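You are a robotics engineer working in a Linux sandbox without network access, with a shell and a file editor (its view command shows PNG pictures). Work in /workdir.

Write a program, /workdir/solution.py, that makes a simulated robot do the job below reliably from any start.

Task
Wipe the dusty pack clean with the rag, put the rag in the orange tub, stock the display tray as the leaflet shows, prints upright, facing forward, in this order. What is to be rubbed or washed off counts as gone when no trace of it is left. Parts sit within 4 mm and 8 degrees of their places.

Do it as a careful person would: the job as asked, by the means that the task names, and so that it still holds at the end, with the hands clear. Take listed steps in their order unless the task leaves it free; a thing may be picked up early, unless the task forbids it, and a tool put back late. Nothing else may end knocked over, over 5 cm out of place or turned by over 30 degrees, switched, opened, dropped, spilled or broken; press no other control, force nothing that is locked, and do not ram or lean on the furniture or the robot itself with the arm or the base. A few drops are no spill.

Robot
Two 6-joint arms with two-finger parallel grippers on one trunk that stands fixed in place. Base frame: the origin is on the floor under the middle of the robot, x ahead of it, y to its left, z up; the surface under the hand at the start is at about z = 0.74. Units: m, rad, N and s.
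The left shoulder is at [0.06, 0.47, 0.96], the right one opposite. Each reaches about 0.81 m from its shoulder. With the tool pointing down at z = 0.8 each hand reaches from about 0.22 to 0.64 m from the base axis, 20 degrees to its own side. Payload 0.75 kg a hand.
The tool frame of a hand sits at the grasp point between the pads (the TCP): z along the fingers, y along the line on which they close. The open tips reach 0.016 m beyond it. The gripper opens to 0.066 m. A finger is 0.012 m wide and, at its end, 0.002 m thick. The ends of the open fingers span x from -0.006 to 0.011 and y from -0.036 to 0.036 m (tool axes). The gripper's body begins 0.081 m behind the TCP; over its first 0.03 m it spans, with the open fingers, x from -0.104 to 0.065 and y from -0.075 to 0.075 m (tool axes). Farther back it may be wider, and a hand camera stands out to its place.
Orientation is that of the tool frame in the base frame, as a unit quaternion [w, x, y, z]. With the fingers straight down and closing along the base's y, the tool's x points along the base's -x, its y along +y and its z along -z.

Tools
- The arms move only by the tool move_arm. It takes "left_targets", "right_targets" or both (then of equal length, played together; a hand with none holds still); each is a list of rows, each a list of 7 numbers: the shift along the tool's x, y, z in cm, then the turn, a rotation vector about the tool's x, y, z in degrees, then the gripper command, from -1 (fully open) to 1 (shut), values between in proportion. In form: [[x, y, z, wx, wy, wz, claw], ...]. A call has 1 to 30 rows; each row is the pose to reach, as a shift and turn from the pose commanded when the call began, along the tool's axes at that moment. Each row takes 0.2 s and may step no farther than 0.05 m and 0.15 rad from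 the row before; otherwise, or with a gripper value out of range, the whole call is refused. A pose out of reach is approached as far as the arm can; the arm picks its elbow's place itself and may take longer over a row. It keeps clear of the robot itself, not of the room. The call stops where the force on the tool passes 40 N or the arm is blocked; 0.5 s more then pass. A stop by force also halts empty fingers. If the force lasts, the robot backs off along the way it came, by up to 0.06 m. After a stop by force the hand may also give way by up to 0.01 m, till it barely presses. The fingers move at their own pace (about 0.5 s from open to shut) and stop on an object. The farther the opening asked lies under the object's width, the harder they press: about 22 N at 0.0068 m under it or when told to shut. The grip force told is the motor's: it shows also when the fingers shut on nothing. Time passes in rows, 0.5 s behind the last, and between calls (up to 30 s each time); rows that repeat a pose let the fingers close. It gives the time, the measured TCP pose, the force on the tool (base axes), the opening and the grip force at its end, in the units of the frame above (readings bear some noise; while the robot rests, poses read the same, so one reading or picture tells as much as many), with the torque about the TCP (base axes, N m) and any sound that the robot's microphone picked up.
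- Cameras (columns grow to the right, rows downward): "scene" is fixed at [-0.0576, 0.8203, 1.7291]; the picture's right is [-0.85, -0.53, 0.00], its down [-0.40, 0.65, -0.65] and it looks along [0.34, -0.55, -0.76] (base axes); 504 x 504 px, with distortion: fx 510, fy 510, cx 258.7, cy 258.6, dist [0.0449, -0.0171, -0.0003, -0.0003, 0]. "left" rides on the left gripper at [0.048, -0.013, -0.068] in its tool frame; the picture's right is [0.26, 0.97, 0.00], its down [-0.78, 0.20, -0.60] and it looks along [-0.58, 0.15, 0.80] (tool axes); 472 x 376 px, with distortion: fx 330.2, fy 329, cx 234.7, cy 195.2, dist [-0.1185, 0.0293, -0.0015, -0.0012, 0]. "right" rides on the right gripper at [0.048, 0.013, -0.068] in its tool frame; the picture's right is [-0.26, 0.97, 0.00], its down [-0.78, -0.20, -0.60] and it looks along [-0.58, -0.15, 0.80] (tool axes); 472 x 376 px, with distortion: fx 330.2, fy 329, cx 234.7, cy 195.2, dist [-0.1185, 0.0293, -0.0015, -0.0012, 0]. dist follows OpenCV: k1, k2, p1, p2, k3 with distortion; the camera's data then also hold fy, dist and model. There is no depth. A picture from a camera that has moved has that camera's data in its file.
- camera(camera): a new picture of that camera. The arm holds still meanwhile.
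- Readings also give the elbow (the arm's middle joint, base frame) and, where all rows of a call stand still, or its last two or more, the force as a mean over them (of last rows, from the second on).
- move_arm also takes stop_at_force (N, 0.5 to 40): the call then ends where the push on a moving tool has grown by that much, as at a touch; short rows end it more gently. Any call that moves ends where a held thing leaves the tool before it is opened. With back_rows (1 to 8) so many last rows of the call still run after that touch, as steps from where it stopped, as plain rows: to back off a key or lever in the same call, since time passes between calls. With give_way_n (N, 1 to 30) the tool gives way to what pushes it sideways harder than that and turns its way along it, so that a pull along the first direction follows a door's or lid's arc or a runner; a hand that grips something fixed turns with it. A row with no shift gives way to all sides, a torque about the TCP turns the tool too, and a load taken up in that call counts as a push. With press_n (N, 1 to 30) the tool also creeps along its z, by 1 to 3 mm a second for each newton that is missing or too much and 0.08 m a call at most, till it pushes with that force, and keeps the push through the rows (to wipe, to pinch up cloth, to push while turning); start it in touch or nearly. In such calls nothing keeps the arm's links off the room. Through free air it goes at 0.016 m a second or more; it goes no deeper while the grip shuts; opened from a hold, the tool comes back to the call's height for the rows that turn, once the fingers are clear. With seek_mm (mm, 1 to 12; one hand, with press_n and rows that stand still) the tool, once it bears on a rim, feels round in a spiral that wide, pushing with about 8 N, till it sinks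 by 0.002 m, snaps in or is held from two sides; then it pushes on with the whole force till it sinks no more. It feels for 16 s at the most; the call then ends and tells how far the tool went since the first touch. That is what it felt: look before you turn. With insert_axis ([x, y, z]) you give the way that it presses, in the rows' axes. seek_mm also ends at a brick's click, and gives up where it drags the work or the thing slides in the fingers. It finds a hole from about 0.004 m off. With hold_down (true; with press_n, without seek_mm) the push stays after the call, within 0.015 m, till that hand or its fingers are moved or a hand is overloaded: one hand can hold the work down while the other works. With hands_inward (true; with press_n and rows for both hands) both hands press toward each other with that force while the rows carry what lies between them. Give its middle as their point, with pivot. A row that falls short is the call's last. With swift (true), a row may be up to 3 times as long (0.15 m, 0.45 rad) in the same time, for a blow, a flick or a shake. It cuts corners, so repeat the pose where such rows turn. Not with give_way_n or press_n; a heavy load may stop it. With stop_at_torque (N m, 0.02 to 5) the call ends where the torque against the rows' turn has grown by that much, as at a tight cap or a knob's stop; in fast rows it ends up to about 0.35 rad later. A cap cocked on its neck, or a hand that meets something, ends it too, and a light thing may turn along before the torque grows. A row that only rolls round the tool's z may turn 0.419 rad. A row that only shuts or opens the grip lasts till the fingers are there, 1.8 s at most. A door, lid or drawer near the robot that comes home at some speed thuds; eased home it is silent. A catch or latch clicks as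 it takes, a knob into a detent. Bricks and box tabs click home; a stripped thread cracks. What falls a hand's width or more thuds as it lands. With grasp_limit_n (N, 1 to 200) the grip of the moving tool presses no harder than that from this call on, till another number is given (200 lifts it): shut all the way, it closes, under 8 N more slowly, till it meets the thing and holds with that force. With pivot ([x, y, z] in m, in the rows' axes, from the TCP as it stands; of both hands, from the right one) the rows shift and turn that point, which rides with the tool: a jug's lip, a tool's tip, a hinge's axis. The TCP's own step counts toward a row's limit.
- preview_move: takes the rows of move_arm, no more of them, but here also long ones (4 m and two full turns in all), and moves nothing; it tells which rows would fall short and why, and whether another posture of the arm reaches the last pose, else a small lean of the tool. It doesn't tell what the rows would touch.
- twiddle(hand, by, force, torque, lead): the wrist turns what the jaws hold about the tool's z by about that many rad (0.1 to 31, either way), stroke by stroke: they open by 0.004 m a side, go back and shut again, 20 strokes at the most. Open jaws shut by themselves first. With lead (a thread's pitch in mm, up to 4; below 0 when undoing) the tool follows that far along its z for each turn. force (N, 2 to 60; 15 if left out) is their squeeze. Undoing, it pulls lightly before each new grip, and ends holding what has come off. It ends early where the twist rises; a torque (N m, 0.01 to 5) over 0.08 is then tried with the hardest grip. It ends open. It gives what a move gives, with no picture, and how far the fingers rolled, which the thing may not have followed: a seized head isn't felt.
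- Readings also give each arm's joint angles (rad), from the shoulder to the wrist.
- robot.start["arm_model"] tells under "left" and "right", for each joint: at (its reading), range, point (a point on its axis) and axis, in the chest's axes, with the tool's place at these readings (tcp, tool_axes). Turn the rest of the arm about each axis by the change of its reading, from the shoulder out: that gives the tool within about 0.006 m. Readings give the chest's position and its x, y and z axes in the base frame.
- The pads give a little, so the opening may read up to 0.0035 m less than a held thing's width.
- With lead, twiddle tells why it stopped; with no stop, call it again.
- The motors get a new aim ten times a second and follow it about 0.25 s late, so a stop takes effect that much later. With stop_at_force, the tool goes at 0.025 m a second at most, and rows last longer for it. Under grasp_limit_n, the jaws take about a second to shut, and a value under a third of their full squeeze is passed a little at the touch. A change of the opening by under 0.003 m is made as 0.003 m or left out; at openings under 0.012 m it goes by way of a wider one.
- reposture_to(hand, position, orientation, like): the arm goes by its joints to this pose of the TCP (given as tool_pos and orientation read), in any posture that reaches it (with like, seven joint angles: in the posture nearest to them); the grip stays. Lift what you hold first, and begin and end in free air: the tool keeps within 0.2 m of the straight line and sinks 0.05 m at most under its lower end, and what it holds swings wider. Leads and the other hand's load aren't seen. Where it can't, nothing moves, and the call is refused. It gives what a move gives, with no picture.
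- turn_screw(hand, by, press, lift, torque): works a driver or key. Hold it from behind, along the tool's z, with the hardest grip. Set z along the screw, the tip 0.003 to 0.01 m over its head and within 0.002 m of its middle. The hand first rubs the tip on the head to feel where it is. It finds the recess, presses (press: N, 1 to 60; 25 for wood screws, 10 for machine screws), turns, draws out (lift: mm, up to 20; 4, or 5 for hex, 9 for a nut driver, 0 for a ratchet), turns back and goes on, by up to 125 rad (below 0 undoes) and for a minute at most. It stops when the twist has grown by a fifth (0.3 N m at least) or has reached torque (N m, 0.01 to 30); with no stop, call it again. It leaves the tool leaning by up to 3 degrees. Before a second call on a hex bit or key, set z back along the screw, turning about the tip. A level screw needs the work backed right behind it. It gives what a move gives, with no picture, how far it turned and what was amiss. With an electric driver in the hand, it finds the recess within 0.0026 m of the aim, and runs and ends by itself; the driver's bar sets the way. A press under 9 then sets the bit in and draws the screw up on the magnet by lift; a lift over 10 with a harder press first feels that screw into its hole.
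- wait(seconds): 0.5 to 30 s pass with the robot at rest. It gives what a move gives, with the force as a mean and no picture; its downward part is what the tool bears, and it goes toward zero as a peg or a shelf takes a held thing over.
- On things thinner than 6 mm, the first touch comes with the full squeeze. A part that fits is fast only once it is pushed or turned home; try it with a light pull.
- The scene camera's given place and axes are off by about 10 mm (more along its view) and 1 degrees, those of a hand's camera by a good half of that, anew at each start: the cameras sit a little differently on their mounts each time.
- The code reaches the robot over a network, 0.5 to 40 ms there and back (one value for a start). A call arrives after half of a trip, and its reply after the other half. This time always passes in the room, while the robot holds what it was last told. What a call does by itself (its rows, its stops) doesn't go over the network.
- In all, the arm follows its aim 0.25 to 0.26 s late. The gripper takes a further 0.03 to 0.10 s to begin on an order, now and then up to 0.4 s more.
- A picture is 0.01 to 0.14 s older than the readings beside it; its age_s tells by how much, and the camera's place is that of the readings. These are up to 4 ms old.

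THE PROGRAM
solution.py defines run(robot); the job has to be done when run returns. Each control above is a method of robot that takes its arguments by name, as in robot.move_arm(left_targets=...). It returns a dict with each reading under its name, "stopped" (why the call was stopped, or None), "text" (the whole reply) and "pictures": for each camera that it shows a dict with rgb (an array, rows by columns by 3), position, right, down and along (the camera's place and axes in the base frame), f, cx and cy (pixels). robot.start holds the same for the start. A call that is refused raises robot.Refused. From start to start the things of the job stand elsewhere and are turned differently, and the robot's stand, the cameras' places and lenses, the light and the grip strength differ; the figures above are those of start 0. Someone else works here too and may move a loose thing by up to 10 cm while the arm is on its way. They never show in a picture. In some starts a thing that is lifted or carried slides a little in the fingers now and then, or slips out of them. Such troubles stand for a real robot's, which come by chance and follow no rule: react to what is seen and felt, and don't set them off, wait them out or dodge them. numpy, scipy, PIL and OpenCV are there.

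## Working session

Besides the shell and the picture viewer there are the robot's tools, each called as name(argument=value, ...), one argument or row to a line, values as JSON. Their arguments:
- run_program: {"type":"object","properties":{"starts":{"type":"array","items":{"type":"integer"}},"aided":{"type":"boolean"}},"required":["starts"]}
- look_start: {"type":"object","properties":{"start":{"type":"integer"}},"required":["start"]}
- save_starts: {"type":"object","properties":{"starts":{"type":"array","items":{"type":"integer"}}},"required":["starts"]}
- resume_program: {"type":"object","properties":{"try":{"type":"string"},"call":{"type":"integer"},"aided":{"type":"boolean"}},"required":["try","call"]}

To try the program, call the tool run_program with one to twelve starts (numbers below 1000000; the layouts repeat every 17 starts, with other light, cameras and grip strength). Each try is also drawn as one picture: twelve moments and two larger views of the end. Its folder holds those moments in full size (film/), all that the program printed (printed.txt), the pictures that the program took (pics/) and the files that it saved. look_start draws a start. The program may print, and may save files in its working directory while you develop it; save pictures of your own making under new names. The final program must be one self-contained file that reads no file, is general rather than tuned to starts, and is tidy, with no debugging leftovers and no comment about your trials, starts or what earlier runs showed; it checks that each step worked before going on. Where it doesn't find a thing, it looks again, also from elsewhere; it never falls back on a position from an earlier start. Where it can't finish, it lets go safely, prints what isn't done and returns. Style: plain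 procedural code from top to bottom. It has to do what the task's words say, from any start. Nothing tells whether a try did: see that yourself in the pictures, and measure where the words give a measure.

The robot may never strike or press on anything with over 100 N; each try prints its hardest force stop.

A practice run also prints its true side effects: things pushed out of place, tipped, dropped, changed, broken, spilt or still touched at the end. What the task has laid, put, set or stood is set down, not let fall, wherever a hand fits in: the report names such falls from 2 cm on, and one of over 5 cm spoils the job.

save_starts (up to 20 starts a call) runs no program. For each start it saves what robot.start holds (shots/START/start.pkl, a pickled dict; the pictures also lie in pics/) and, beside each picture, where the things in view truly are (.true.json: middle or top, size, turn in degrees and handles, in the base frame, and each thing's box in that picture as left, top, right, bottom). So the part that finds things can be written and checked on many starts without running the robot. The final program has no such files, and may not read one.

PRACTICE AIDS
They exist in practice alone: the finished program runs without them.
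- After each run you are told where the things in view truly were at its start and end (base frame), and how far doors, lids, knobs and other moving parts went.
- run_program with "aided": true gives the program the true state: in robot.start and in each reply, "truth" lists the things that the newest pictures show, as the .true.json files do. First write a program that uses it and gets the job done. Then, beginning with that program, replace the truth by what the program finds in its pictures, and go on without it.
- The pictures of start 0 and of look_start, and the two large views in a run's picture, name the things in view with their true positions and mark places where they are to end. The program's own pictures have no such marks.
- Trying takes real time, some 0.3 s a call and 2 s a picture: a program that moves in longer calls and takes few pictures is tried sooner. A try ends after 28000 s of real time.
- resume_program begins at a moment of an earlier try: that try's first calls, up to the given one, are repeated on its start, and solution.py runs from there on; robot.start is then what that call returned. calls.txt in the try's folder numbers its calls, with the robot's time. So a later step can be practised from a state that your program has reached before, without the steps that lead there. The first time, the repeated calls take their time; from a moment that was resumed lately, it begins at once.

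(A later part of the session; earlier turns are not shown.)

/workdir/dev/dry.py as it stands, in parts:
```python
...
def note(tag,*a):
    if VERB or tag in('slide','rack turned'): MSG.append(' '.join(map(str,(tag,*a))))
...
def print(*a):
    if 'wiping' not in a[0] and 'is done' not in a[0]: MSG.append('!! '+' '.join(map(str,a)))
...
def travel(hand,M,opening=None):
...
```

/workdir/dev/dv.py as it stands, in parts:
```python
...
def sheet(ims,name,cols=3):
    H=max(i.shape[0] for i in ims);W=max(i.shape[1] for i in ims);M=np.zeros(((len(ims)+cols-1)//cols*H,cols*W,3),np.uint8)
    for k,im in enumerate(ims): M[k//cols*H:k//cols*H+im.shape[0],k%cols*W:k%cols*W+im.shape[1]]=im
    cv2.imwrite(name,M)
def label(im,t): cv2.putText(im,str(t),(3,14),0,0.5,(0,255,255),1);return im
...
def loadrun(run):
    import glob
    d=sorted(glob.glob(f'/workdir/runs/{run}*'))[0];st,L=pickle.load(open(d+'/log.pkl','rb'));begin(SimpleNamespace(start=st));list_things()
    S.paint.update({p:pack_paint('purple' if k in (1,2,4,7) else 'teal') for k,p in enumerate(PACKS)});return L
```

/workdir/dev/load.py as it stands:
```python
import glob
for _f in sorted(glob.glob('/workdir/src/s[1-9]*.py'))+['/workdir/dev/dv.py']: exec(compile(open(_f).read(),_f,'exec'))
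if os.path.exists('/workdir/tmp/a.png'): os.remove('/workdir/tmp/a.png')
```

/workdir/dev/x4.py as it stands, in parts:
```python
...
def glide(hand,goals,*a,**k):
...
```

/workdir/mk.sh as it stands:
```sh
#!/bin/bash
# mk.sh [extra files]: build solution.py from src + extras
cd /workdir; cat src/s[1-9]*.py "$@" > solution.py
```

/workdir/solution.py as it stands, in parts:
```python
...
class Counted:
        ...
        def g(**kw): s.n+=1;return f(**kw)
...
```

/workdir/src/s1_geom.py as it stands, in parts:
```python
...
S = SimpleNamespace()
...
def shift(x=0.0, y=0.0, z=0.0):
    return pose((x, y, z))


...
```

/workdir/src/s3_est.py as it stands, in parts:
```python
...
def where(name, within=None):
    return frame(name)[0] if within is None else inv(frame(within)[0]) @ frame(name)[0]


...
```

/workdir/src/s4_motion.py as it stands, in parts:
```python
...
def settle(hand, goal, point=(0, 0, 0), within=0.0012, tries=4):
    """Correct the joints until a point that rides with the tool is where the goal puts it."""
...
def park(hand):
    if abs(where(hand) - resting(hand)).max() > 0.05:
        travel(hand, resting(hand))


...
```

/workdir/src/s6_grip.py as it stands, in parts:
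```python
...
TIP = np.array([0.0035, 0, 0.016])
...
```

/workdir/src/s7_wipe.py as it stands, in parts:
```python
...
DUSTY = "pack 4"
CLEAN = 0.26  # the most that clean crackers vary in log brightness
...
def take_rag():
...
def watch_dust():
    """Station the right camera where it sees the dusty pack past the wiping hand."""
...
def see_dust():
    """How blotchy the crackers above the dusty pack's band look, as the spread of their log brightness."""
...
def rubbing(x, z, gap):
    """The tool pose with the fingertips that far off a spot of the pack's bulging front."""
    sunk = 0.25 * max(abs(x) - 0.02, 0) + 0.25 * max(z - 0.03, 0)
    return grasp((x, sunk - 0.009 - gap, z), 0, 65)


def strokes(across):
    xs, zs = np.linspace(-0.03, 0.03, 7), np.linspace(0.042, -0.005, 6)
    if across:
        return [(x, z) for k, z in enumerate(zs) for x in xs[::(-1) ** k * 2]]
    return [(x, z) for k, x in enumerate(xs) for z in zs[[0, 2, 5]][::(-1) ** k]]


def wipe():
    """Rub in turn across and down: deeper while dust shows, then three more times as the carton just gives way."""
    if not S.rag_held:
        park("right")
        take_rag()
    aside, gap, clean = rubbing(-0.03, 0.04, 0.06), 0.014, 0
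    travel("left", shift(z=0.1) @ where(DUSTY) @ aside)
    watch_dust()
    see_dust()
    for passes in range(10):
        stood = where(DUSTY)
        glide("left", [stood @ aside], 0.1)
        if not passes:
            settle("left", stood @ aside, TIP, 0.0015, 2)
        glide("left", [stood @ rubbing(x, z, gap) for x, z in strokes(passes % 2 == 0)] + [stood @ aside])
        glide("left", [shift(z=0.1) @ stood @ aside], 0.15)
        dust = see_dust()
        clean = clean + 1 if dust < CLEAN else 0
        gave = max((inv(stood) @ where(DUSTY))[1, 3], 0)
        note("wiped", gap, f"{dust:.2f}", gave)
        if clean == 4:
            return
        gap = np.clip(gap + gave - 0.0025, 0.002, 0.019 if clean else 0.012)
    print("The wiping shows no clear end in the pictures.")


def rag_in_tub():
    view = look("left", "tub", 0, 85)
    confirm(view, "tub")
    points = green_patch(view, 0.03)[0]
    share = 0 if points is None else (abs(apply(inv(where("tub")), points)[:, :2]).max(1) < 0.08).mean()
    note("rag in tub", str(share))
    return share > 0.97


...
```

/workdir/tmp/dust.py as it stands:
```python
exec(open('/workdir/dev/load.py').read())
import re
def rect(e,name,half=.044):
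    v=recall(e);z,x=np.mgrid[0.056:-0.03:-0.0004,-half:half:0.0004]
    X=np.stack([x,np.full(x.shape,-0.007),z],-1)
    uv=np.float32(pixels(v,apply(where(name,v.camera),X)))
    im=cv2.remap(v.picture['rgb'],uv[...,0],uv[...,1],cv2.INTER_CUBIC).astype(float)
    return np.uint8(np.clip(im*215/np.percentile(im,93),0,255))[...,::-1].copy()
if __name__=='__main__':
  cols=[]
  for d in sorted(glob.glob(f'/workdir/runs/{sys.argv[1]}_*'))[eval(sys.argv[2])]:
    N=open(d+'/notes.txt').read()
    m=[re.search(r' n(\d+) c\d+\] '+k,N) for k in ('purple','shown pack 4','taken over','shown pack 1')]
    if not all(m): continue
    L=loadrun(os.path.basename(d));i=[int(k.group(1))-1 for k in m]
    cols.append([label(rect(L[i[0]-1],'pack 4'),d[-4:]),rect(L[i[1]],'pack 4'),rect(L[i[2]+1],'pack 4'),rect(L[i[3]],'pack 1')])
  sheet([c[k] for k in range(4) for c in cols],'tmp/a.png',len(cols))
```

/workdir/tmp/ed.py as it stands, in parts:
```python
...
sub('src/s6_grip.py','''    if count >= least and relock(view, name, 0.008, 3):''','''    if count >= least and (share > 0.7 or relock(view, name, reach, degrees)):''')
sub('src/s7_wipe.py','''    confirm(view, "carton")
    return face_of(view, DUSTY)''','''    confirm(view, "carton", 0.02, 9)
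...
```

View /workdir/tmp/a.png

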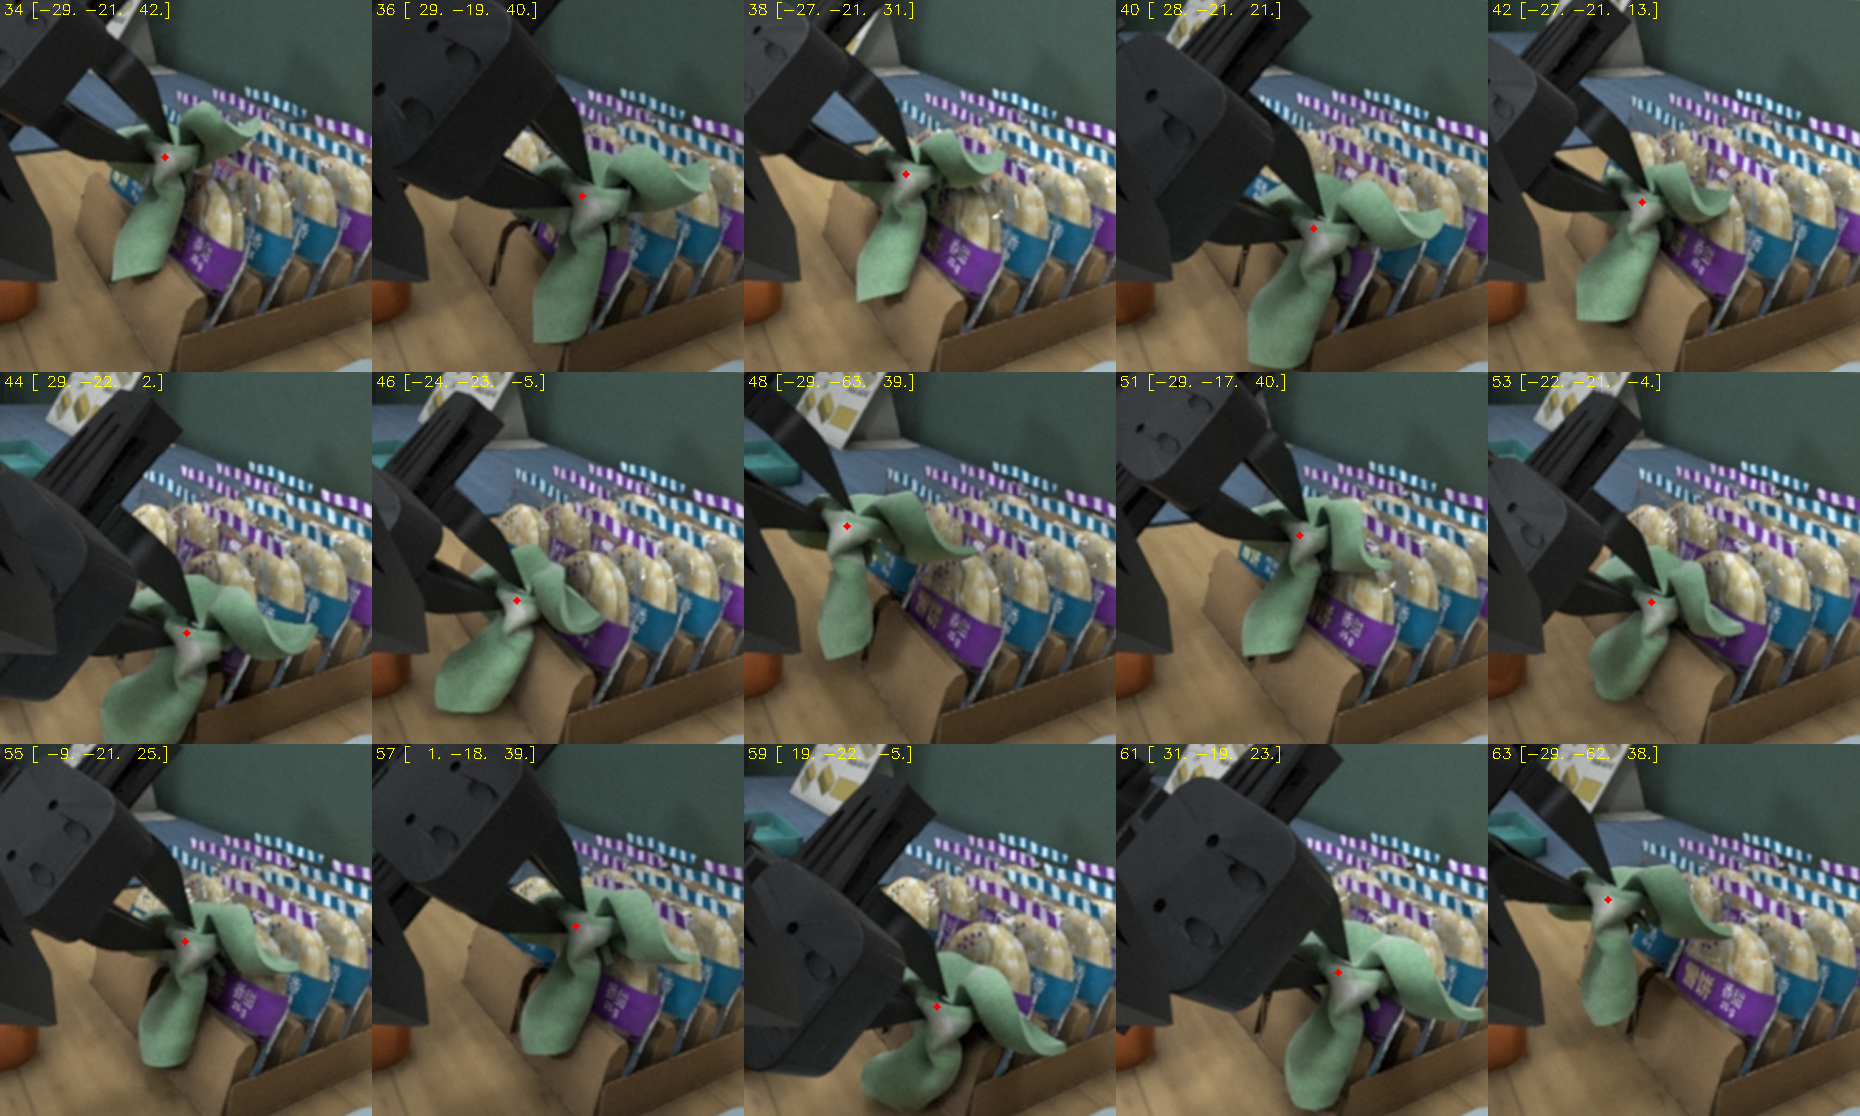

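```bash
cd /workdir && python3 - <<'E'
exec(open('/workdir/tmp/dust.py').read().split("if __name__")[0])
rows=[]
for r in ['028_start2019','028_start1016']:
    L=loadrun(r);I=[i for i,e in enumerate(L) if e['tag'].startswith('see_dust')][:8]
    row=[label(rect(L[i],'pack 4'),f'{r[-4:]} {i}') for i in I]
    row2=[cv2.resize(np.ascontiguousarray(L[i]['picture']['rgb'][::-1,::-1,::-1][20:290,100:370]),(220,215)) for i in I]
    rows+=[row+[row[0]*0]*(8-len(row)),row2+[row[0]*0]*(8-len(row))]
sheet(sum(rows,[]),'tmp/a.png',8)
E
```

```text
(no output)
```

View /workdir/tmp/a.png

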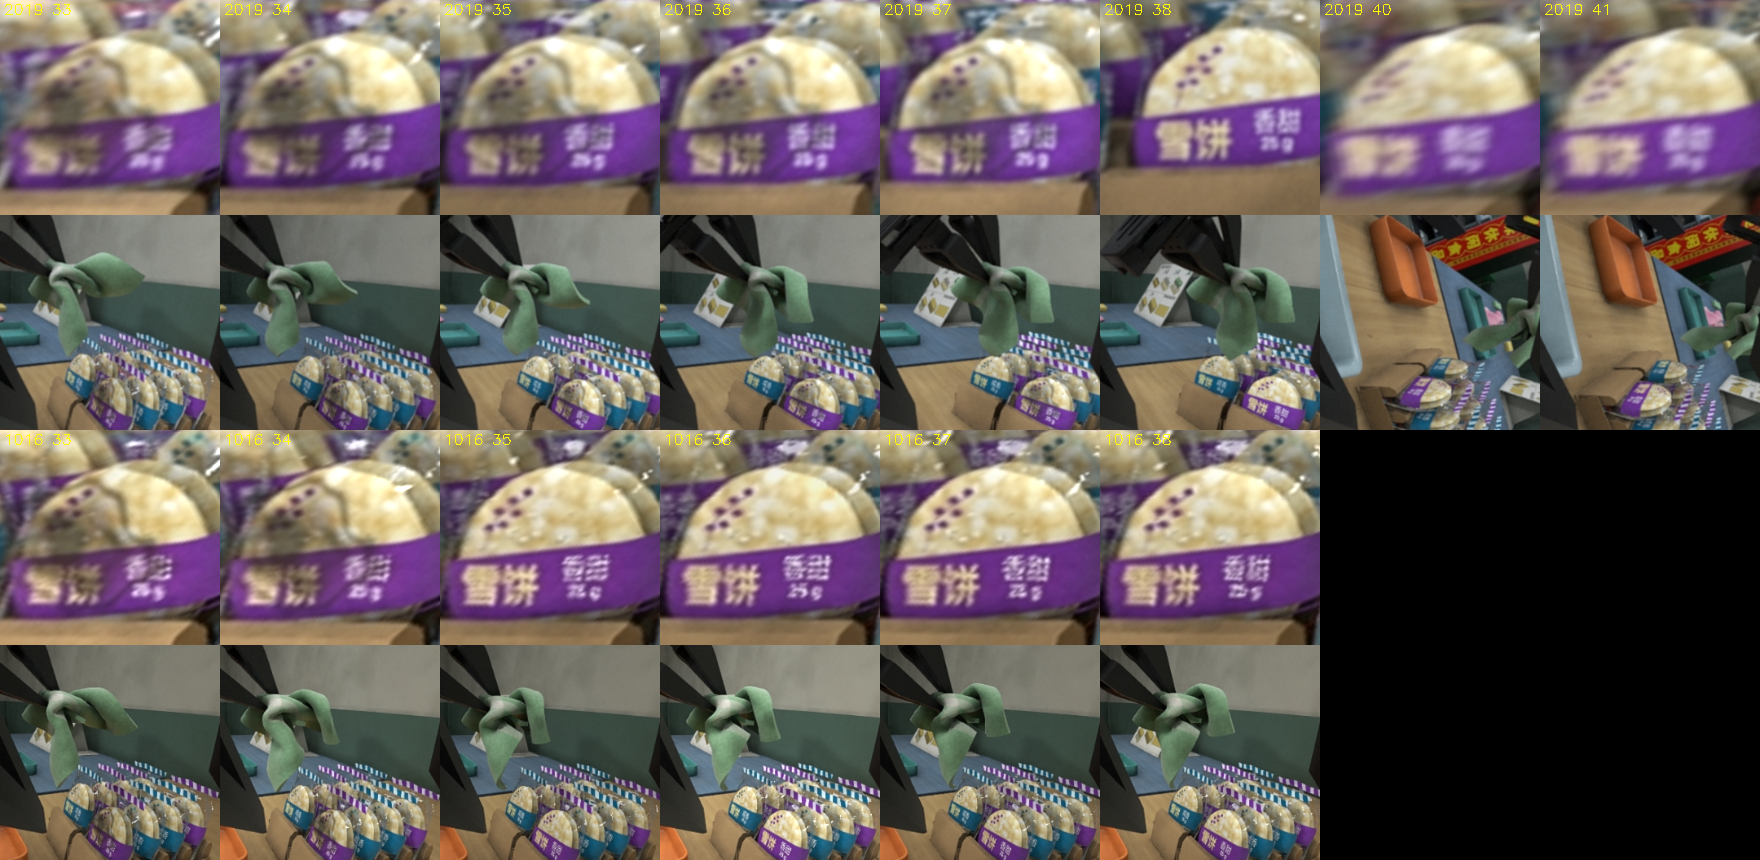

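```bash
cd /workdir && python3 - <<'E'
s=open('src/s7_wipe.py').read()
a=s.index('def wipe()');b=s.index('def rag_in_tub')
s=s[:a]+'''def wipe():
    """Rub in turn across and down, until the pack has looked clean after three passes in a row.

    The loose carton limits the pressure: while dust shows, the rag keeps it giving way all through a pass."""
    if not S.rag_held:
        park("right")
        take_rag()
    aside, gaps, clean = rubbing(-0.03, 0.04, 0.06), (0.015, 0.012), 0
    travel("left", shift(z=0.1) @ where(DUSTY) @ aside)
    watch_dust()
    see_dust()
    for passes in range(10):
        stood, spots = where(DUSTY), strokes(passes % 2 == 0)
        glide("left", [stood @ aside], 0.1)
        if not passes:
            settle("left", stood @ aside, TIP, 0.0015, 2)
        glide("left", [stood @ rubbing(*spot, gap) for spot, gap in zip(spots, np.linspace(*gaps, len(spots)))] + [stood @ aside])
        glide("left", [shift(z=0.1) @ stood @ aside], 0.15)
        dust = see_dust()
        clean = clean + 1 if dust < CLEAN else 0
        if clean == 3:
            return
        touch = gaps[1] + max((inv(stood) @ where(DUSTY))[1, 3], 0)
        note("wiped", gaps[0], gaps[1], f"{dust:.2f}", touch - gaps[1])
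        gaps = np.maximum(touch - np.array((0.002, 0.003) if clean else (0.002, 0.012)), 0.002)
    print("The wiping shows no clear end in the pictures.")


'''+s[b:]
open('src/s7_wipe.py','w').write(s)
E
cat src/s8_stock.py
```

```text
# ---------------------------------------------------------------- racks

def lane(colour):
    return where("tray") @ shift(LANES[colour], 0, TRAY_FLOOR)


def sits(name, seat, distance, degrees):
    d = nudge_of(inv(seat) @ where(name))
    return bool((abs(d) < spread_of(distance, degrees)).all())


def watch_tray(name):
    """Fit the thing in the right hand and the tray under it; gives whether the thing was seen."""
    unsettle(name, "right", 0.0004, 0.8)
    view = snap("left")
    confirm(view, "tray")
    return len(outline(view, name)[0]) >= 30 and refit(view, name, pinch_point(name, "right"))


def rests(name, parent, seat, spread, cameras):
    """Whether the pictures bear out that a thing just let go rests in its seat."""
    enter(name, parent, inv(where(parent)) @ seat, spread)
    fits = []
    for camera in cameras:
        view = snap(camera)
        confirm(view, "tray")
        fits.append(agreement(view, [name]))
    note("rests", name, str(fits), show(inv(seat) @ where(name)))
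    return sum(count * (share - 0.5) for count, share in fits) > 0


def rack_way(M):
    return [M, shift(z=0.075) @ M]


def pick_rack(name, onward):
    G = choose("right", name, rack_grasps(), rack_way(where(name)) + rack_way(onward), 0.064)
    travel("right", rack_way(where(name))[1] @ G, 0.064)
    confirm(snap("right"), name)
    if not 0.044 < close_on("right", name, G, 20, shift(z=0.022) @ G, "right") < 0.057:
        raise Trouble(f"the {name} is not in the fingers")
    seize(name, "right", G, 2.5)
    glide("right", rack_way(where("right"))[1:])
    refit(snap("right"), name, pinch_point(name, "right"))


def serves(name, *places):
    """Whether one grasp on a rack serves at all these places."""
    return any(True for _ in ranked("right", rack_grasps(), sum(map(rack_way, places), []), 0.064, [name]))


def turn_rack(name, goal):
    """Set a rack down on a free spot nearby, turned so that it can be carried to the goal from there."""
    here, around = where(name), obstacles("right", [name], False)[0]
    spots = [(abs(turned) / 900 + np.hypot(x - here[0, 3], y - here[1, 3]), on_table(x, y, yaw_of(here) + turned * DEG))
             for x, y, turned in np.mgrid[0.36:0.6:0.04, -0.64:-0.2:0.04, -150:181:30].reshape(3, -1).T]
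    for _, M in sorted(spots, key=lambda spot: spot[0]):
        if gap_round(name, M, around) > 0.02 and serves(name, M, goal) and serves(name, here, M):
            pick_rack(name, M)
            travel("right", tool_for(name, "right", rack_way(M)[1]))
            glide("right", [tool_for(name, "right", M @ shift(z=-0.002))], 0.03)
            let_go(name, "right", None, 0.064, 0.08)
            put(name, *M[:2, 3], yaw_of(M), flat(0.004, 3))
            note("rack turned", show(inv(here) @ M))
            return check(name)
    raise Trouble(f"there is no spot to turn the {name}")


def set_rack(colour):
    name = colour + " rack"
    if S.things[name].parent != "right":
        check(name)
        if sits(name, lane(colour), 0.003, 3):
            return hand_to(name, "tray", np.zeros(6))
        if not serves(name, where(name), lane(colour)):
            turn_rack(name, lane(colour))
        pick_rack(name, lane(colour))
    travel("right", tool_for(name, "right", rack_way(lane(colour))[1]))
    unsettle(name, "right", 0.001, 2)
    confirm(inspect(name, "right", face("left", lane(colour), (0, 0, 0.07))), "tray")
    for height in (0.06, 0.022, 0.004):
        watch_tray(name)
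        bring(name, "right", lane(colour) @ shift(z=height), (0, 0, 0))
    glide("right", [tool_for(name, "right", lane(colour) @ shift(z=-0.003))], 0.03)
    watch_tray(name)
    note("rack down", show(inv(lane(colour)) @ where(name)))
    if not sits(name, lane(colour), 0.004, 4):
        glide("right", rack_way(where("right"))[1:])
        raise Trouble(f"the {name} does not go down")
    let_go(name, "right", "tray", 0.064, 0.08)
    if not (rests(name, "tray", lane(colour), flat(0.0012, 0.7), SIDE) and sits(name, lane(colour), 0.003, 3)):
        raise Lost(name)
    park("left")


# ---------------------------------------------------------------- packs

def sort_packs():
    """The packs for each rack, by the colour of the stripes on their seals.

    They are taken front first, but the one nearest to the left hand stays to the last."""
    purple = dict.fromkeys(PACKS, 0.0)
    for turned in (0, 25):
        view = look("left", "carton", turned)
        confirm(view, "carton")
        for name in PACKS:
            stripes = np.array([part.mean(0) for part in S.things[name].form.sought])
            uv = pixels(view, apply(where(name, view.camera), stripes))[None]
            purple[name] += (2 * sample(view.colours["purple"], uv) - sample(view.colours["print"], uv)).mean()
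    note("purple", str({k[-1]: round(float(v), 2) for k, v in purple.items()}))
    by_colour = sorted(PACKS, key=purple.get)
    S.packs = {}
    for colour, names in (("purple", by_colour[4:]), ("blue", by_colour[:4])):
        S.packs[colour] = sorted(names, key=lambda name: (name == PACKS[0], PACKS.index(name) % 4))
        S.paint.update(dict.fromkeys(names, pack_paint(INK[colour])))


def draw_carton_near(name):
    """Bring the packs within the left hand's reach, once it needs to be and the fins to pull by are free."""
    tools = {other: inv(where("carton")) @ upright(other) @ CLEAR_OF_FINS @ grasp((-0.016, 0, 0.032), -55, 12)
             for other in members("carton")}
    if len(tools) > 1 and PACKS[1] not in tools and stretch("left", where("carton"), [tools[name]]) > REACH:
        bring_within_reach("carton", list(tools.values()))


def pick_pack(name):
    """Draw a pack out of its slot in the carton with the left hand."""
    way, around = pack_way(where(name)), obstacles("left", [name], False)
    grasps = [(cost, G) for cost, G in pack_grasps("left") if burden("left", [way[0] @ G]) < np.inf]
    grasps = [(cost + 400 * max(0.006 - room("left", [way[0] @ G], PACK_GAP, around), 0), G) for cost, G in grasps]
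    G = choose("left", name, grasps, way + [MEETING], PACK_GAP, PACKS)
    travel("left", where(name) @ shift(z=0.05) @ G, PACK_GAP)
    if not watch_carton(name, "right"):
        raise Moved("carton")
    close_on("left", name, G, PACK_FORCE, shift(z=0.036) @ G, "right")
    note("pack gripped", name, show(G))
    if not holds_well(name, "left", G):
        raise Lost(name)
    way = pack_way(where(name))
    seize(name, "left", G, (3, 2, 3))
    glide("left", [tool_for(name, "left", M) for M in way[1:]], 0.05)


def insert_pack(name, rack, k):
    def seat(M=np.eye(4)):
        """The slot, drawn half way toward the middle of the tray's lane."""
        return where(rack) @ slot(k, (LANES[rack.split()[0]] - where(rack, "tray")[0, 3]) / 2) @ M

    foot = (0, 0, -0.06)
    travel("right", tool_for(name, "right", seat(CLEAR_OF_PACKS)))
    unsettle(name, "right", 0.001, 3)
    confirm(inspect(name, "right", face("left", where(name), foot)), "tray")
    confirm(snap("right"), "tray")
    glide("right", [tool_for(name, "right", seat(CLEAR_OF_FINS))])
    for _ in range(3):
        bring(name, "right", seat(shift(z=0.04)), foot)
        watch_tray(name)
        if abs(apply(inv(seat()) @ where(name), foot)[0]) < 0.0013 and sits(name, seat(shift(z=0.04)), 0.005, (5, 2.5, 5)):
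            break
    glide("right", [tool_for(name, "right", seat())], 0.03)
    if sits(name, seat(), (0.004, 0.007, 0.015), (10, 5, 8)):
        settle("right", tool_for(name, "right", seat()), apply(where(name, "right"), foot), 0.004, 2)
    watch_tray(name)
    note("pack down", show(inv(seat()) @ where(name)))
    if not sits(name, seat(), (0.004, 0.007, 0.01), (10, 5, 8)):
        glide("right", [seat(CLEAR_OF_FINS) @ inv(seat()) @ where("right")])
        raise Trouble(f"{name} does not go down")
    let_go(name, "right", rack, PACK_GAP, 0.06)
    if not rests(name, rack, seat(rx(-1.5 * DEG)), spread_of((0.0015, 0.0007, 0.0007), (1, 0.5, 0.7)), ["left"]):
        raise Lost(name)
    park("left")


def stock_pack(colour, turn_no):
    """Stock a rack with its next pack, from the rear slot to the front one."""
    name, rack, k = S.packs[colour][turn_no], colour + " rack", 3 - turn_no
    if S.things[name].parent is None and sits(name, where(rack) @ slot(k), (0.0035, 0.005, 0.0035), 6):
        return hand_to(name, rack, np.zeros(6))
    if S.things[name].parent is None and (abs(where(name, "carton")[:2, 3]) < (0.1, 0.085)).all():
        hand_to(name, "carton", np.zeros(6))
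    if S.things[name].parent == "carton":
        park("right")
        draw_carton_near(name)
        if name not in S.tumbled and any(sits(name, seat, 0.007, 9) for seat in seats_for(name)[:8]):
            pick_pack(name)
    fetch(name, pack_grasps("right"), pack_way(where(rack) @ slot(k)))
    insert_pack(name, rack, k)


# ---------------------------------------------------------------- sign and tickets

def socket(name):
    return where("tray") @ shift(*np.array(SOCKETS[name]) / 1000, 0.0345)


def card_way(M):
    return [M, M @ shift(z=0.04)]


def pick_card(name):
    check("block")
    G = choose("right", name, card_grasps(name), card_way(where(name)) + card_way(socket(name)), 0.025)
    travel("right", card_way(where(name))[1] @ G, 0.025)
    close_on("right", name, G, 200, shift(z=0.022) @ G, None if name == "sign" else "right")
    if not holds_well(name, "right", G):
        raise Lost(name)
    seize(name, "right", G, (1, 1.5, 1))
    glide("right", [tool_for(name, "right", card_way(where(name))[1])], 0.04)


def plug_card(name):
    """Hold a card's stem just over its socket and try it gently, allowing for each miss, until it goes in."""
    if S.things[name].parent is None and sits(name, socket(name), 0.003, 6):
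        return hand_to(name, "tray", np.zeros(6))
    if S.things[name].parent is None and sits(name, where("block") @ holder(name), 0.003, 6):
        enter_in_block(name)
    if S.things[name].parent == "block":
        pick_card(name)
    fetch(name, card_grasps(name), card_way(socket(name)))
    if name != "sign":
        S.things[name].form = label_shape()
    travel("right", tool_for(name, "right", card_way(socket(name))[1]))
    views = face("left", socket(name), (0, 0, 0.06 if name == "sign" else 0.03))
    confirm(inspect(name, "right", views), "tray")
    confirm(snap("right"), "tray")
    bring(name, "right", socket(name) @ shift(z=0.027), (0, 0, 0), 0.03)
    confirm(inspect(name, "right", views), "tray")
    lead = np.zeros(2)
    for misses in range(5):
        bring(name, "right", socket(name) @ shift(z=0.0225), (0, 0, 0), 0.03, 0.0006, 5)
        note("at mouth", show(inv(socket(name)) @ where(name)))
        glide("right", [tool_for(name, "right", socket(name) @ shift(*lead, 0.013))], 0.02)
        miss = (inv(socket(name)) @ where(name))[:3, 3]
        note("tried", show(inv(socket(name)) @ where(name)))
        if miss[2] < 0.0172:
            glide("right", [tool_for(name, "right", socket(name) @ shift(z=-0.003))], 0.02)
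            break
        lead = np.clip(lead - 0.6 * miss[:2], -0.003, 0.003)
        glide("right", [tool_for(name, "right", socket(name) @ shift(z=0.026))], 0.03)
        if not watch_tray(name) or misses:
            confirm(inspect(name, "right", views), "tray")
    watch_tray(name)
    note("card down", show(inv(socket(name)) @ where(name)), str(S.reply["right_force"]))
    if not sits(name, socket(name), (0.004, 0.004, 0.004), 6):
        glide("right", [tool_for(name, "right", card_way(socket(name))[1])], 0.04)
        unsettle(name, "right", 0.001, 2)
        raise Trouble(f"the {name} does not go in")
    let_go(name, "right", "tray", 0.025, 0.04)
    if not rests(name, "tray", socket(name), spread_of(0.0007, (2.5, 1.5, 2)), ["left"]):
        raise Lost(name)
    park("left")


def draw_tray_near():
    """Bring the far end of the tray within the right hand's reach."""
    for hand in SIDE:
        park(hand)
    bring_within_reach("tray", [
        shift(LANES["purple"]) @ slot(3) @ CLEAR_OF_FINS @ grasp((0.016, 0, 0.032), 45, 8),
        shift(0, 0.1123, 0.075) @ grasp((0.03, 0, 0.132), 60)])
```

```bash
cd /workdir && cat src/s7z_loose.py
```

```text
# ---------------------------------------------------------------- finding what has fallen

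CELL = 0.004
CONVINCING = 5


def witness(view, name):
    """A view's camera, how far off the known things are in it, and how much each pixel speaks for the thing's colours.

    Colours that a known thing accounts for say little."""
    C, p = where(view.camera), view.picture
    uv = grid(np.arange(0, view.size[0], 3.0), np.arange(0, view.size[1], 3.0))
    lens = np.array([[p["f"], 0, p["cx"]], [0, p.get("fy", p["f"]), p["cy"]], [0, 0, 1]])
    rays = np.c_[cv2.undistortPoints(uv[:, None], lens, np.array(p.get("dist", np.zeros(5))))[:, 0], np.ones(len(uv))]
    depth, known = np.full(len(uv), 9.0), {colour: np.zeros(len(uv), np.float32) for colour, *_ in S.paint[name]}
    for other in family_of_all():
        into = inv(where(other)) @ C
        eye, local = into[:3, 3], rays @ into[:3, :3].T
        reach = first_hits(S.things[other].form.hiding, eye, local)
        front = reach < depth
        depth[front] = reach[front]
        for colour, explained in known.items():
            alike = [points for its, side, points, _ in S.paint.get(other, ()) if its == colour and side * eye[1] > 0]
            explained[front] = (cdist(eye + reach[front, None] * local[front], np.vstack(alike)).min(1) < 0.013 if alike else
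                                other == "leaflet" or (other, colour) == ("tray", "paper")
                                or ("rack" in other and colour != "pale"))

    def full(image):
        return cv2.resize(image.reshape(-(-view.size[1] // 3), -1), tuple(view.size), interpolation=cv2.INTER_NEAREST)

    evidence = {}
    for colour, explained in known.items():
        has = filled_in(view.colours[colour])
        evidence[colour] = has * (1 - 0.9 * cv2.dilate(full(explained), np.ones((9, 9)))) - 0.5 * (1 - has) * (1 - view.covered)
    return view, inv(C), full(depth), evidence


def rate(paint, R, t, witnesses, blur):
    """How well the views bear out the paint at each of these turns and places."""
    score = np.zeros(len(t))
    for view, into, depth, evidence in witnesses:
        turned, moved = into[:3, :3] @ R, apply(into, t)
        facing = -(turned[:, :, 1] * unit(moved)).sum(1)
        for colour, side, points, weight in paint:
            shown = side * facing > 0
            X = np.float32(points @ turned[shown].transpose(0, 2, 1) + moved[shown, None])
            uv = pixels(view, X)
            u, v = np.clip(uv + 0.5, 0, view.size - 1).astype(int).transpose(2, 0, 1)
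            seen = in_picture(view, uv) & (X[..., 2] < depth[v, u] + 0.008)
            tally = (cv2.GaussianBlur(evidence[colour], (0, 0), blur)[v, u] * seen).sum(1)
            score[shown] += weight * np.minimum(2 * abs(facing[shown]), (1 + abs(facing[shown])) / 2) * tally
    return score / len(witnesses)


def solid_cells(spot):
    """The first of the cells round a spot, and how deep each lies in the table or in a known thing."""
    steps = steps_to(0.24, CELL), steps_to(0.24, CELL), np.arange(-0.02, 0.16, CELL)
    X = np.stack(np.meshgrid(*steps, indexing="ij"), -1) + (*spot[:2], TABLE)
    deep = np.maximum(TABLE - X[..., 2], 0)
    for other in family_of_all():
        form, local = S.things[other].form, apply(inv(where(other)), X)
        near = ((local > form.skin.min(0)) & (local < form.skin.max(0))).all(-1)
        for planes in form.solid:
            deep[near] = np.maximum(deep[near], -(local[near] @ planes[:, :3].T + planes[:, 3]).max(1))
    return X[0, 0, 0], deep


def seats_for(name):
    if name in CARDS:
        return [where("block") @ holder(name), socket(name)]
    lanes = (("carton", -0.05), ("carton", 0.05), ("purple rack", 0), ("blue rack", 0))
    return [where(rack) @ slot(k, x) for rack, x in lanes for k in range(4)]


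def likeliest(name, witnesses, last, count=20000):
    """The score and the pose that fit the views best: many guesses, each bettered by ever smaller random steps.

    The guesses lie on the table, lean anyhow, stand as the thing last did, or sit askew in a slot."""
    form = S.things[name].form
    paint = [(colour, side, points - form.middle, weight) for colour, side, points, weight in S.paint[name]]
    body = np.vstack([points for _, side, points, _ in paint if side > 0])
    if name in CARDS:
        body = body[body[:, 2] + form.middle[2] > 0.021]
    corner, deep = solid_cells(last[:3, 3])

    def turns(number, degrees):
        return Rotation.from_rotvec(RANDOM.normal(size=(number, 3)) * degrees * DEG).as_matrix()

    def value(R, t, size):
        cells = np.clip((body @ R.transpose(0, 2, 1) + t[:, None] - corner) / CELL + 0.5, 0, np.array(deep.shape) - 1)
        sunk = deep[tuple(cells.astype(int).T)].sum(0)
        return rate(paint, R, t, witnesses, 1 + 60 * form.radius * size) - 60 * (1.2 - size) * sunk

    seats = RANDOM.choice([seat for seat in seats_for(name) if norm((seat - last)[:2, 3]) < 0.15] + [last], count)
    sides = RANDOM.choice([rx(side * np.pi / 2)[:3, :3] for side in (-1, 1)], count)
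    R = np.vstack([turns(count, (0, 0, 360)) @ turns(count, 8) @ sides, turns(count, 360),
                   last[:3, :3] @ turns(count, (15, 25, 15)),
                   seats[:, :3, :3] @ turns(count, (6, 0, 4)) @ turns(count, RANDOM.random((count, 1)) ** 2 * (0, 150, 0))])
    t = apply(last, form.middle) + RANDOM.normal(size=(4 * count, 3)) * np.repeat([0.08, 0.05, 0.02, 0], count)[:, None]
    t[:, 2] = TABLE + RANDOM.random(4 * count) * np.repeat([0.025, 0.13, 0.13, 0], count)
    inside = form.middle + RANDOM.normal(size=(count, 3)) * (0.02, 0.003, 0.015) * RANDOM.random((count, 1))
    t[-count:] = seats[:, :3, 3] + (seats[:, :3, :3] @ inside[..., None])[..., 0]
    best = np.argsort(-value(R, t, 1).reshape(4, -1))[:, :300] + np.arange(4)[:, None] * count
    for size in np.geomspace(1, 0.05, 28):
        tries = 9000 // best.size
        R, t = (np.repeat(guesses[best.ravel()], tries, 0) for guesses in (R, t))
        step = size * RANDOM.random((len(t), 1)) * (np.arange(len(t)) % tries > 0)[:, None]
        R, t = R @ turns(len(t), 22 * step), t + RANDOM.normal(size=t.shape) * 0.018 * step
        score = value(R, t, size).reshape(-1, tries)
        best = (np.arange(len(score)) * tries + score.argmax(1))[np.argsort(-score.max(1))[:int(0.85 * len(score)) + 1]]
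    return score.max(), pose(t[best[0]], R[best[0]]) @ pose(-form.middle)


def views_round(spot, normal, distance, used):
    """Pictures of a spot by the empty hands: square on to that normal, but each from a new direction."""
    options = [(hand, slant(np.arctan2(*(spot - SHOULDER[hand])[1::-1]) + turned * DEG, dip))
               for hand in SIDE if not held(hand) for turned in (0, -35, 35) for dip in (32, 50, 72)]

    def merit(option):
        hand, direction = option
        again = sum(ramp(direction @ earlier, 0.8, 1) for earlier in used)
        return abs(direction @ normal) - again - norm(spot - SHOULDER[hand])

    while options:
        options.sort(key=merit)
        hand, direction = options.pop()
        if not held(OTHER[hand]):
            park(OTHER[hand])
        if aim_camera(hand, spot, distance, direction):
            used.append(direction)
            view = snap(hand)
            if "tray" not in study(view):
                count, share = agreement(view, ["tray"])
                if count > 100 and share < 0.4:
                    relock(view, "tray", 0.04, 12)
            yield view


def locate(name):
    """Find a pack or a card that has fallen, and measure how it lies from two sides."""
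    last, middle, witnesses, used = where(name), S.things[name].form.middle, [], []
    spot = np.r_[apply(last, middle)[:2], TABLE + 0.06 * (name in PACKS)]
    for light in ("carton", "tray", "block"):
        loosen(light, flat(0.002, 1))
    for aside in ((0, 0), (0, 0), (-0.08, 0.12), (-0.08, -0.12), (0.1, 0)):
        S.floor = TABLE + 0.15
        try:
            views = views_round(spot + (*aside, 0), last[:3, 1] / 3, 0.3, used)
            witnesses += [witness(view, name) for _, view in zip(range(3), views)]
        finally:
            S.floor = TABLE
        score, M = likeliest(name, witnesses, shift(*aside) @ last) if witnesses else (0, last)
        note("likeliest", name, f"{score:.1f}", show(M))
        if score > CONVINCING:
            if name in PACKS and np.trace(inv(last) @ M @ ry(np.pi)) > np.trace(inv(last) @ M):
                M = M @ UPSIDE_DOWN
            enter(name, None, M, np.zeros(6))
            for seat in seats_for(name):
                if name in CARDS and sits(name, seat, 0.005, 10):
                    return enter(name, None, seat, spread_of(0.001, 2))
            loosen_about(name, middle, 0.004, 4)
            fits = 0
            for _, view in zip(range(4), views_round(apply(M, middle), M[:3, 1], 0.24, [])):
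                fits += refit(view, name, middle, 20)
                mark(name, False)
                witnesses.append(witness(view, name))
                mark(name, True)
                if fits == 2:
                    note("located", name, show(where(name)))
                    if name in PACKS and norm(turn_of(inv(last) @ where(name))) > 60 * DEG:
                        S.tumbled.add(name)
                    return
            mark(name, False)
    enter(name, None, last, np.zeros(6))
    mark(name, False)
    raise Trouble(f"the {name} is nowhere to be seen")


# ---------------------------------------------------------------- picking it up, and passing things between the hands

UPSIDE_DOWN = shift(0.0051) @ ry(np.pi)
CLEAR_OF_FINS = shift(z=0.06)
CLEAR_OF_PACKS = shift(z=0.068) @ rx(20 * DEG) @ shift(z=0.062)
MEETING = shift(0.36, 0, 0.975) @ rz(-np.pi / 2)
PACK_FORCE, PACK_GAP = 7, 0.026


def pack_way(M):
    return [M, M @ CLEAR_OF_FINS, M @ CLEAR_OF_PACKS]


def upright(name):
    """The pose that a standing pack or card would have in the same plane, with its top up and its front to the robot."""
    M = where(name)
    normal = M[:3, 1] * np.sign(M[0, 1])
    up = unit((0, 0, 1) - normal * normal[2])
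    return pose(apply(M, S.things[name].form.middle), np.c_[np.cross(normal, up), normal, up])


def way_out(name):
    """A fallen thing that stands goes up in its own plane; one that lies goes up and toward the table's middle."""
    M = where(name)
    if abs(M[2, 1]) > 0.7:
        inward = np.clip(0.36 - apply(M, S.things[name].form.middle)[0], -0.03, 0.05)
        return [M, shift(z=0.03) @ M, shift(inward, 0, 0.07) @ M, shift(inward, 0, 0.12) @ M]
    return [step @ inv(upright(name)) @ M for step in pack_way(upright(name))]


def holds_well(name, hand, G):
    width = thickness(name, G)
    return max(0.6 * width - 0.001, width - 0.007) < S.opening[hand] < min(1.25 * width + 0.001, width + 0.005)


def force_for(name, G):
    return PACK_FORCE if name in PACKS else 200 if thickness(name, G) < 0.006 else 16


def pick_up(name):
    """Take a fallen pack or card by whichever hand and grasp has room, sooner by one that has not been tried."""
    way, back, options = way_out(name), shift(z=-0.05), []
    for hand in SIDE:
        park(hand)
        if name in PACKS:
            grasps = [(cost - 1.5, G) for cost, G in pack_grasps(hand)] + any_pinches(name)
        else:
            grasps = [(cost - 3, G) for cost, G in card_grasps(name) if hand == "right"] + any_pinches(name) + edge_grasps(name)
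        options += [(cost + burden(hand, [way[0] @ G @ back] + [M @ G for M in way]), hand, G) for cost, G in grasps]
    options = [(cost + 2 * sum(abs(way[0] @ G - tool).max() < 0.05 for tool in S.tried), hand, G) for cost, hand, G in options]
    around = {hand: obstacles(hand, [name]) for hand in SIDE}
    options = sorted((option for option in options if option[0] < np.inf), key=lambda option: option[0])
    for least in (0.008, 0.004):
        for _, hand, G in options:
            opening = PACK_GAP if name in PACKS else min(thickness(name, G) + 0.022, 0.066)
            if room(hand, [way[0] @ G, way[0] @ G @ back], opening, around[hand]) > least:
                return take(name, hand, G, opening)
    raise Trouble(f"no hand has room to take the {name}")


def watch_carton(name, hand):
    """Have a hand look at the carton from the front while the other takes that pack; gives it if it sees the carton."""
    for _, view in zip(range(3), face(hand, where("carton") @ pose(where(name, "carton")[:3, 3]), (0, 0.02, 0.067))):
        if confirm(view, "carton"):
            return hand
    return None


def take(name, hand, G, opening):
    """Grip a fallen thing and lift it; round a lying card the fingertips go down till they touch."""
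    S.tried.append(where(name) @ G)
    travel(hand, where(name) @ G @ shift(z=-0.05), opening)
    by_edges, camera = abs(G[1, 1]) < 0.5, hand
    if S.things[name].parent == "carton":
        camera = watch_carton(name, OTHER[hand])
    else:
        confirm(snap(hand), name)
    entry = G @ shift(z=-0.014 if by_edges else -0.034)
    close_on(hand, name, G @ shift(z=0.0045 * by_edges), force_for(name, G), entry, camera)
    note("picked up", name, hand, show(G), thickness(name, G))
    if not holds_well(name, hand, G):
        raise Lost(name)
    way = way_out(name)
    seize(name, hand, G, 3)
    glide(hand, [tool_for(name, hand, M) for M in way[1:]], 0.05)


def meetings(name, giver):
    """Stages between the hands with the thing's poses on them, the easiest first; a pack shows its front."""
    options, middle = [], S.things[name].form.middle
    for turned, tilted, rolled, flipped in grid((0, -30, 30, 55), (0, 30, 60), np.arange(-150, 181, 30), (0, 180)):
        stage = MEETING @ rz(SIDE[giver] * turned * DEG) @ rx(-tilted * DEG)
        M = stage @ ry(rolled * DEG) @ rz(flipped * DEG) @ pose(-middle)
        if not (flipped and name in PACKS):
            unusual = 3 * bool(turned or tilted or rolled) * (name in PACKS)
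            options.append((unusual + (abs(turned) + tilted) / 90 + burden(giver, [tool_for(name, giver, M)]), stage, tilted, M))
    return [option[1:] for option in sorted(options, key=lambda option: option[0]) if option[0] < np.inf]


def taking_grasp(name, giver, M, grasps, opening):
    """The other hand's best grasp on the thing at M, with its cost; None if there is none."""
    taker, back = OTHER[giver], shift(z=-0.05)
    q = angles_for(giver, tool_for(name, giver, M), S.goal[giver])
    if q is None:
        return None
    around = obstacles(taker, [name], False)[0], arm_points(giver, q, S.opening[giver])
    options = [(cost + burden(taker, [M @ G, M @ G @ back]), G) for cost, G in grasps]
    for cost, G in sorted(options, key=lambda option: option[0])[:30]:
        if cost < np.inf and room(taker, [M @ G, M @ G @ back], opening, around) > 0.01:
            return cost, G
    return None


def right_way_up(view, name):
    """A pack looks nearly the same upside down; keep the way up that fits its band."""
    memory, fits, hand = remember(), [], S.things[name].parent
    for D in (np.eye(4), UPSIDE_DOWN):
        enter(name, hand, where(name, hand) @ D, spread_of(0.002, 2))
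        fits.append((lock_on(view, name, [name], 30) and agreement(view, [name])[1], remember()))
        restore(memory)
    note("way up", str([round(float(fit[0]), 2) for fit in fits]))
    if abs(fits[0][0] - fits[1][0]) > 0.06:
        restore(max(fits, key=lambda fit: fit[0])[1])
        S.tumbled.discard(name)


def hand_over(name, wanted):
    """Pass a thing to the other hand: the right one takes it by a wanted grasp, the left one leaves room for that."""
    giver, opening = S.things[name].parent, 0.04 if name in PACKS else 0.028
    taker = OTHER[giver]
    park(taker)
    if taker == "right":
        grasps = wanted + [(cost + 8, G) for cost, G in any_pinches(name)]
    else:
        goal = apply(min(wanted, key=lambda option: option[0])[1], (0, 0, -0.01))
        grasps = [(cost + 150 * max(0.06 - norm(apply(G, (0, 0, -0.01)) - goal), 0), G) for cost, G in any_pinches(name)]

    def clear_of_giver():
        mine = apply(where(giver, name), hand_points(giver, S.opening[giver], False))
        return [(cost, G) for cost, G in grasps if cdist(apply(G, hand_points(taker, opening, False)), mine).min() > 0.007]

    free, plans = clear_of_giver(), []
    for k, (stage, tilted, M) in enumerate(meetings(name, giver)[:40]):
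        found = taking_grasp(name, giver, M, free, opening)
        if found and room(giver, [tool_for(name, giver, M)], S.opening[giver], obstacles(giver)) > 0.02:
            plans.append((found[0] + k / 20, stage, tilted, M))
            if found[0] < min(cost for cost, _ in free) + 1.5:
                break
    if not plans:
        raise Trouble("the hands have no way to meet")
    _, stage, tilted, M = min(plans, key=lambda plan: plan[0])
    travel(giver, tool_for(name, giver, M))
    unsettle(name, giver, 0.001, (5, 2, 3))
    view = inspect(name, giver, face(taker, stage, (0, 0, 0), 12 - 0.7 * tilted))
    if name in S.tumbled:
        right_way_up(view, name)
    note("shown", name, show(inv(MEETING) @ where(name)))
    found = taking_grasp(name, giver, where(name), clear_of_giver(), opening)
    if not found:
        raise Trouble("the hands have no way to meet")
    G = found[1]
    travel(taker, where(name) @ G @ shift(z=-0.05), opening)
    glide(taker, [where(name) @ G], 0.04)
    settle(taker, where(name) @ G, TIP, 0.001, 3)
    pinch(taker, force_for(name, G))
    note("taken over", show(G))
    if not holds_well(name, taker, G):
        raise Trouble(f"the {name} is not in the {taker} hand's fingers")
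    seize(name, taker, G, 3)
    set_grip(giver, max(S.wide[giver], opening))
    glide(giver, [where(giver) @ shift(z=-0.06)])
    park(giver)


def fetch(name, grasps, way):
    """Get a pack or a card into the right hand, held about as by one of these grasps, so that it can go that way."""
    if S.things[name].parent not in SIDE:
        pick_up(name)
    around = obstacles("right", PACKS if name in PACKS else [name], False)
    wanted = [(cost + burden("right", [M @ G for M in way]), G) for cost, G in grasps]
    wanted = [(cost, G) for cost, G in wanted if cost < np.inf and room("right", [M @ G for M in way], 0.026, around) > 0.008]
    if not wanted:
        raise Trouble(f"the place for the {name} is out of reach")
    for _ in range(5):
        if S.things[name].parent == "right" and name not in S.tumbled:
            G = where("right", name)
            if burden("right", [M @ G for M in way]) < np.inf and any(
                    norm(apply(G, TIP) - apply(H, TIP)) < 0.022 and norm(turn_of(inv(G) @ H)) < 0.5 for _, H in grasps):
                return
        hand_over(name, wanted)
    raise Trouble(f"the {name} does not come to lie right in the hand")
```

```bash
cd /workdir && cat > final.sh <<'E'
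#!/bin/bash
# final.sh: build solution.py without the note(...) lines
cd /workdir; cat src/s[1-9]*.py | grep -v -E '^\s*note\(' | cat -s | python3 -c "
import re,sys
s=sys.stdin.read()
s=re.sub(r'\n+(def |class |# -----)',r'\n\n\n\1',s)
s=re.sub(r'(# -----[^\n]*)\n+',r'\1\n\n',s)
s=re.sub(r'(\n    [^\n]*)\n\n(?=[A-Z_]+(, [A-Z_]+)* = )',lambda m:m.group(0) if m.group(1).rstrip().endswith(('}',']','\"\"\"')) and 'return' not in m.group(1) else m.group(1)+'\n\n\n',s)
open('solution.py','w').write(s.rstrip()+'\n')"
python3 -m py_compile solution.py; wc -l solution.py
E
chmod +x final.sh && ./final.sh && python3 - <<'E'
import ast,re,builtins
s=open('/workdir/solution.py').read();T=ast.parse(s)
names=re.findall(r'[A-Za-z_][A-Za-z_0-9]*',s)
from collections import Counter
C=Counter(names)
top=[n.name for n in T.body if isinstance(n,(ast.FunctionDef,ast.ClassDef))]+[t.id for n in T.body if isinstance(n,ast.Assign) for x in n.targets for t in ast.walk(x) if isinstance(t,ast.Name)]
print('unused top',[n for n in top if C[n]<2]);print('dups',[n for n,c in Counter(top).items() if c>1])
G=set(top)|set(dir(builtins))|{a.asname or a.name for n in T.body if isinstance(n,(ast.Import,ast.ImportFrom)) for a in n.names}
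for f in T.body:
    if isinstance(f,ast.FunctionDef):
        st={n.id for n in ast.walk(f) if isinstance(n,ast.Name) and isinstance(n.ctx,ast.Store)}|{a.arg for a in ast.walk(f) if isinstance(a,ast.arg)}|{g.name for g in ast.walk(f) if isinstance(g,(ast.FunctionDef,ast.ExceptHandler))}
        ld={n.id for n in ast.walk(f) if isinstance(n,ast.Name) and isinstance(n.ctx,ast.Load)}
        u=st-ld-{'_',f.name,None}
        if u: print(f.name,'unused',u)
        if ld-st-G: print(f.name,'undefined',ld-st-G)
print('S attrs once',[a for a,c in Counter(re.findall(r'S\.(\w+)',s)).items() if c<2]);print(max(map(len,s.splitlines())))
E
grep -n "note(" solution.py
```

```text
2523 solution.py
unused top ['run']
dups []
lock_on unused {'name'}
S attrs once ['reply', 'items', 'index']
135
```

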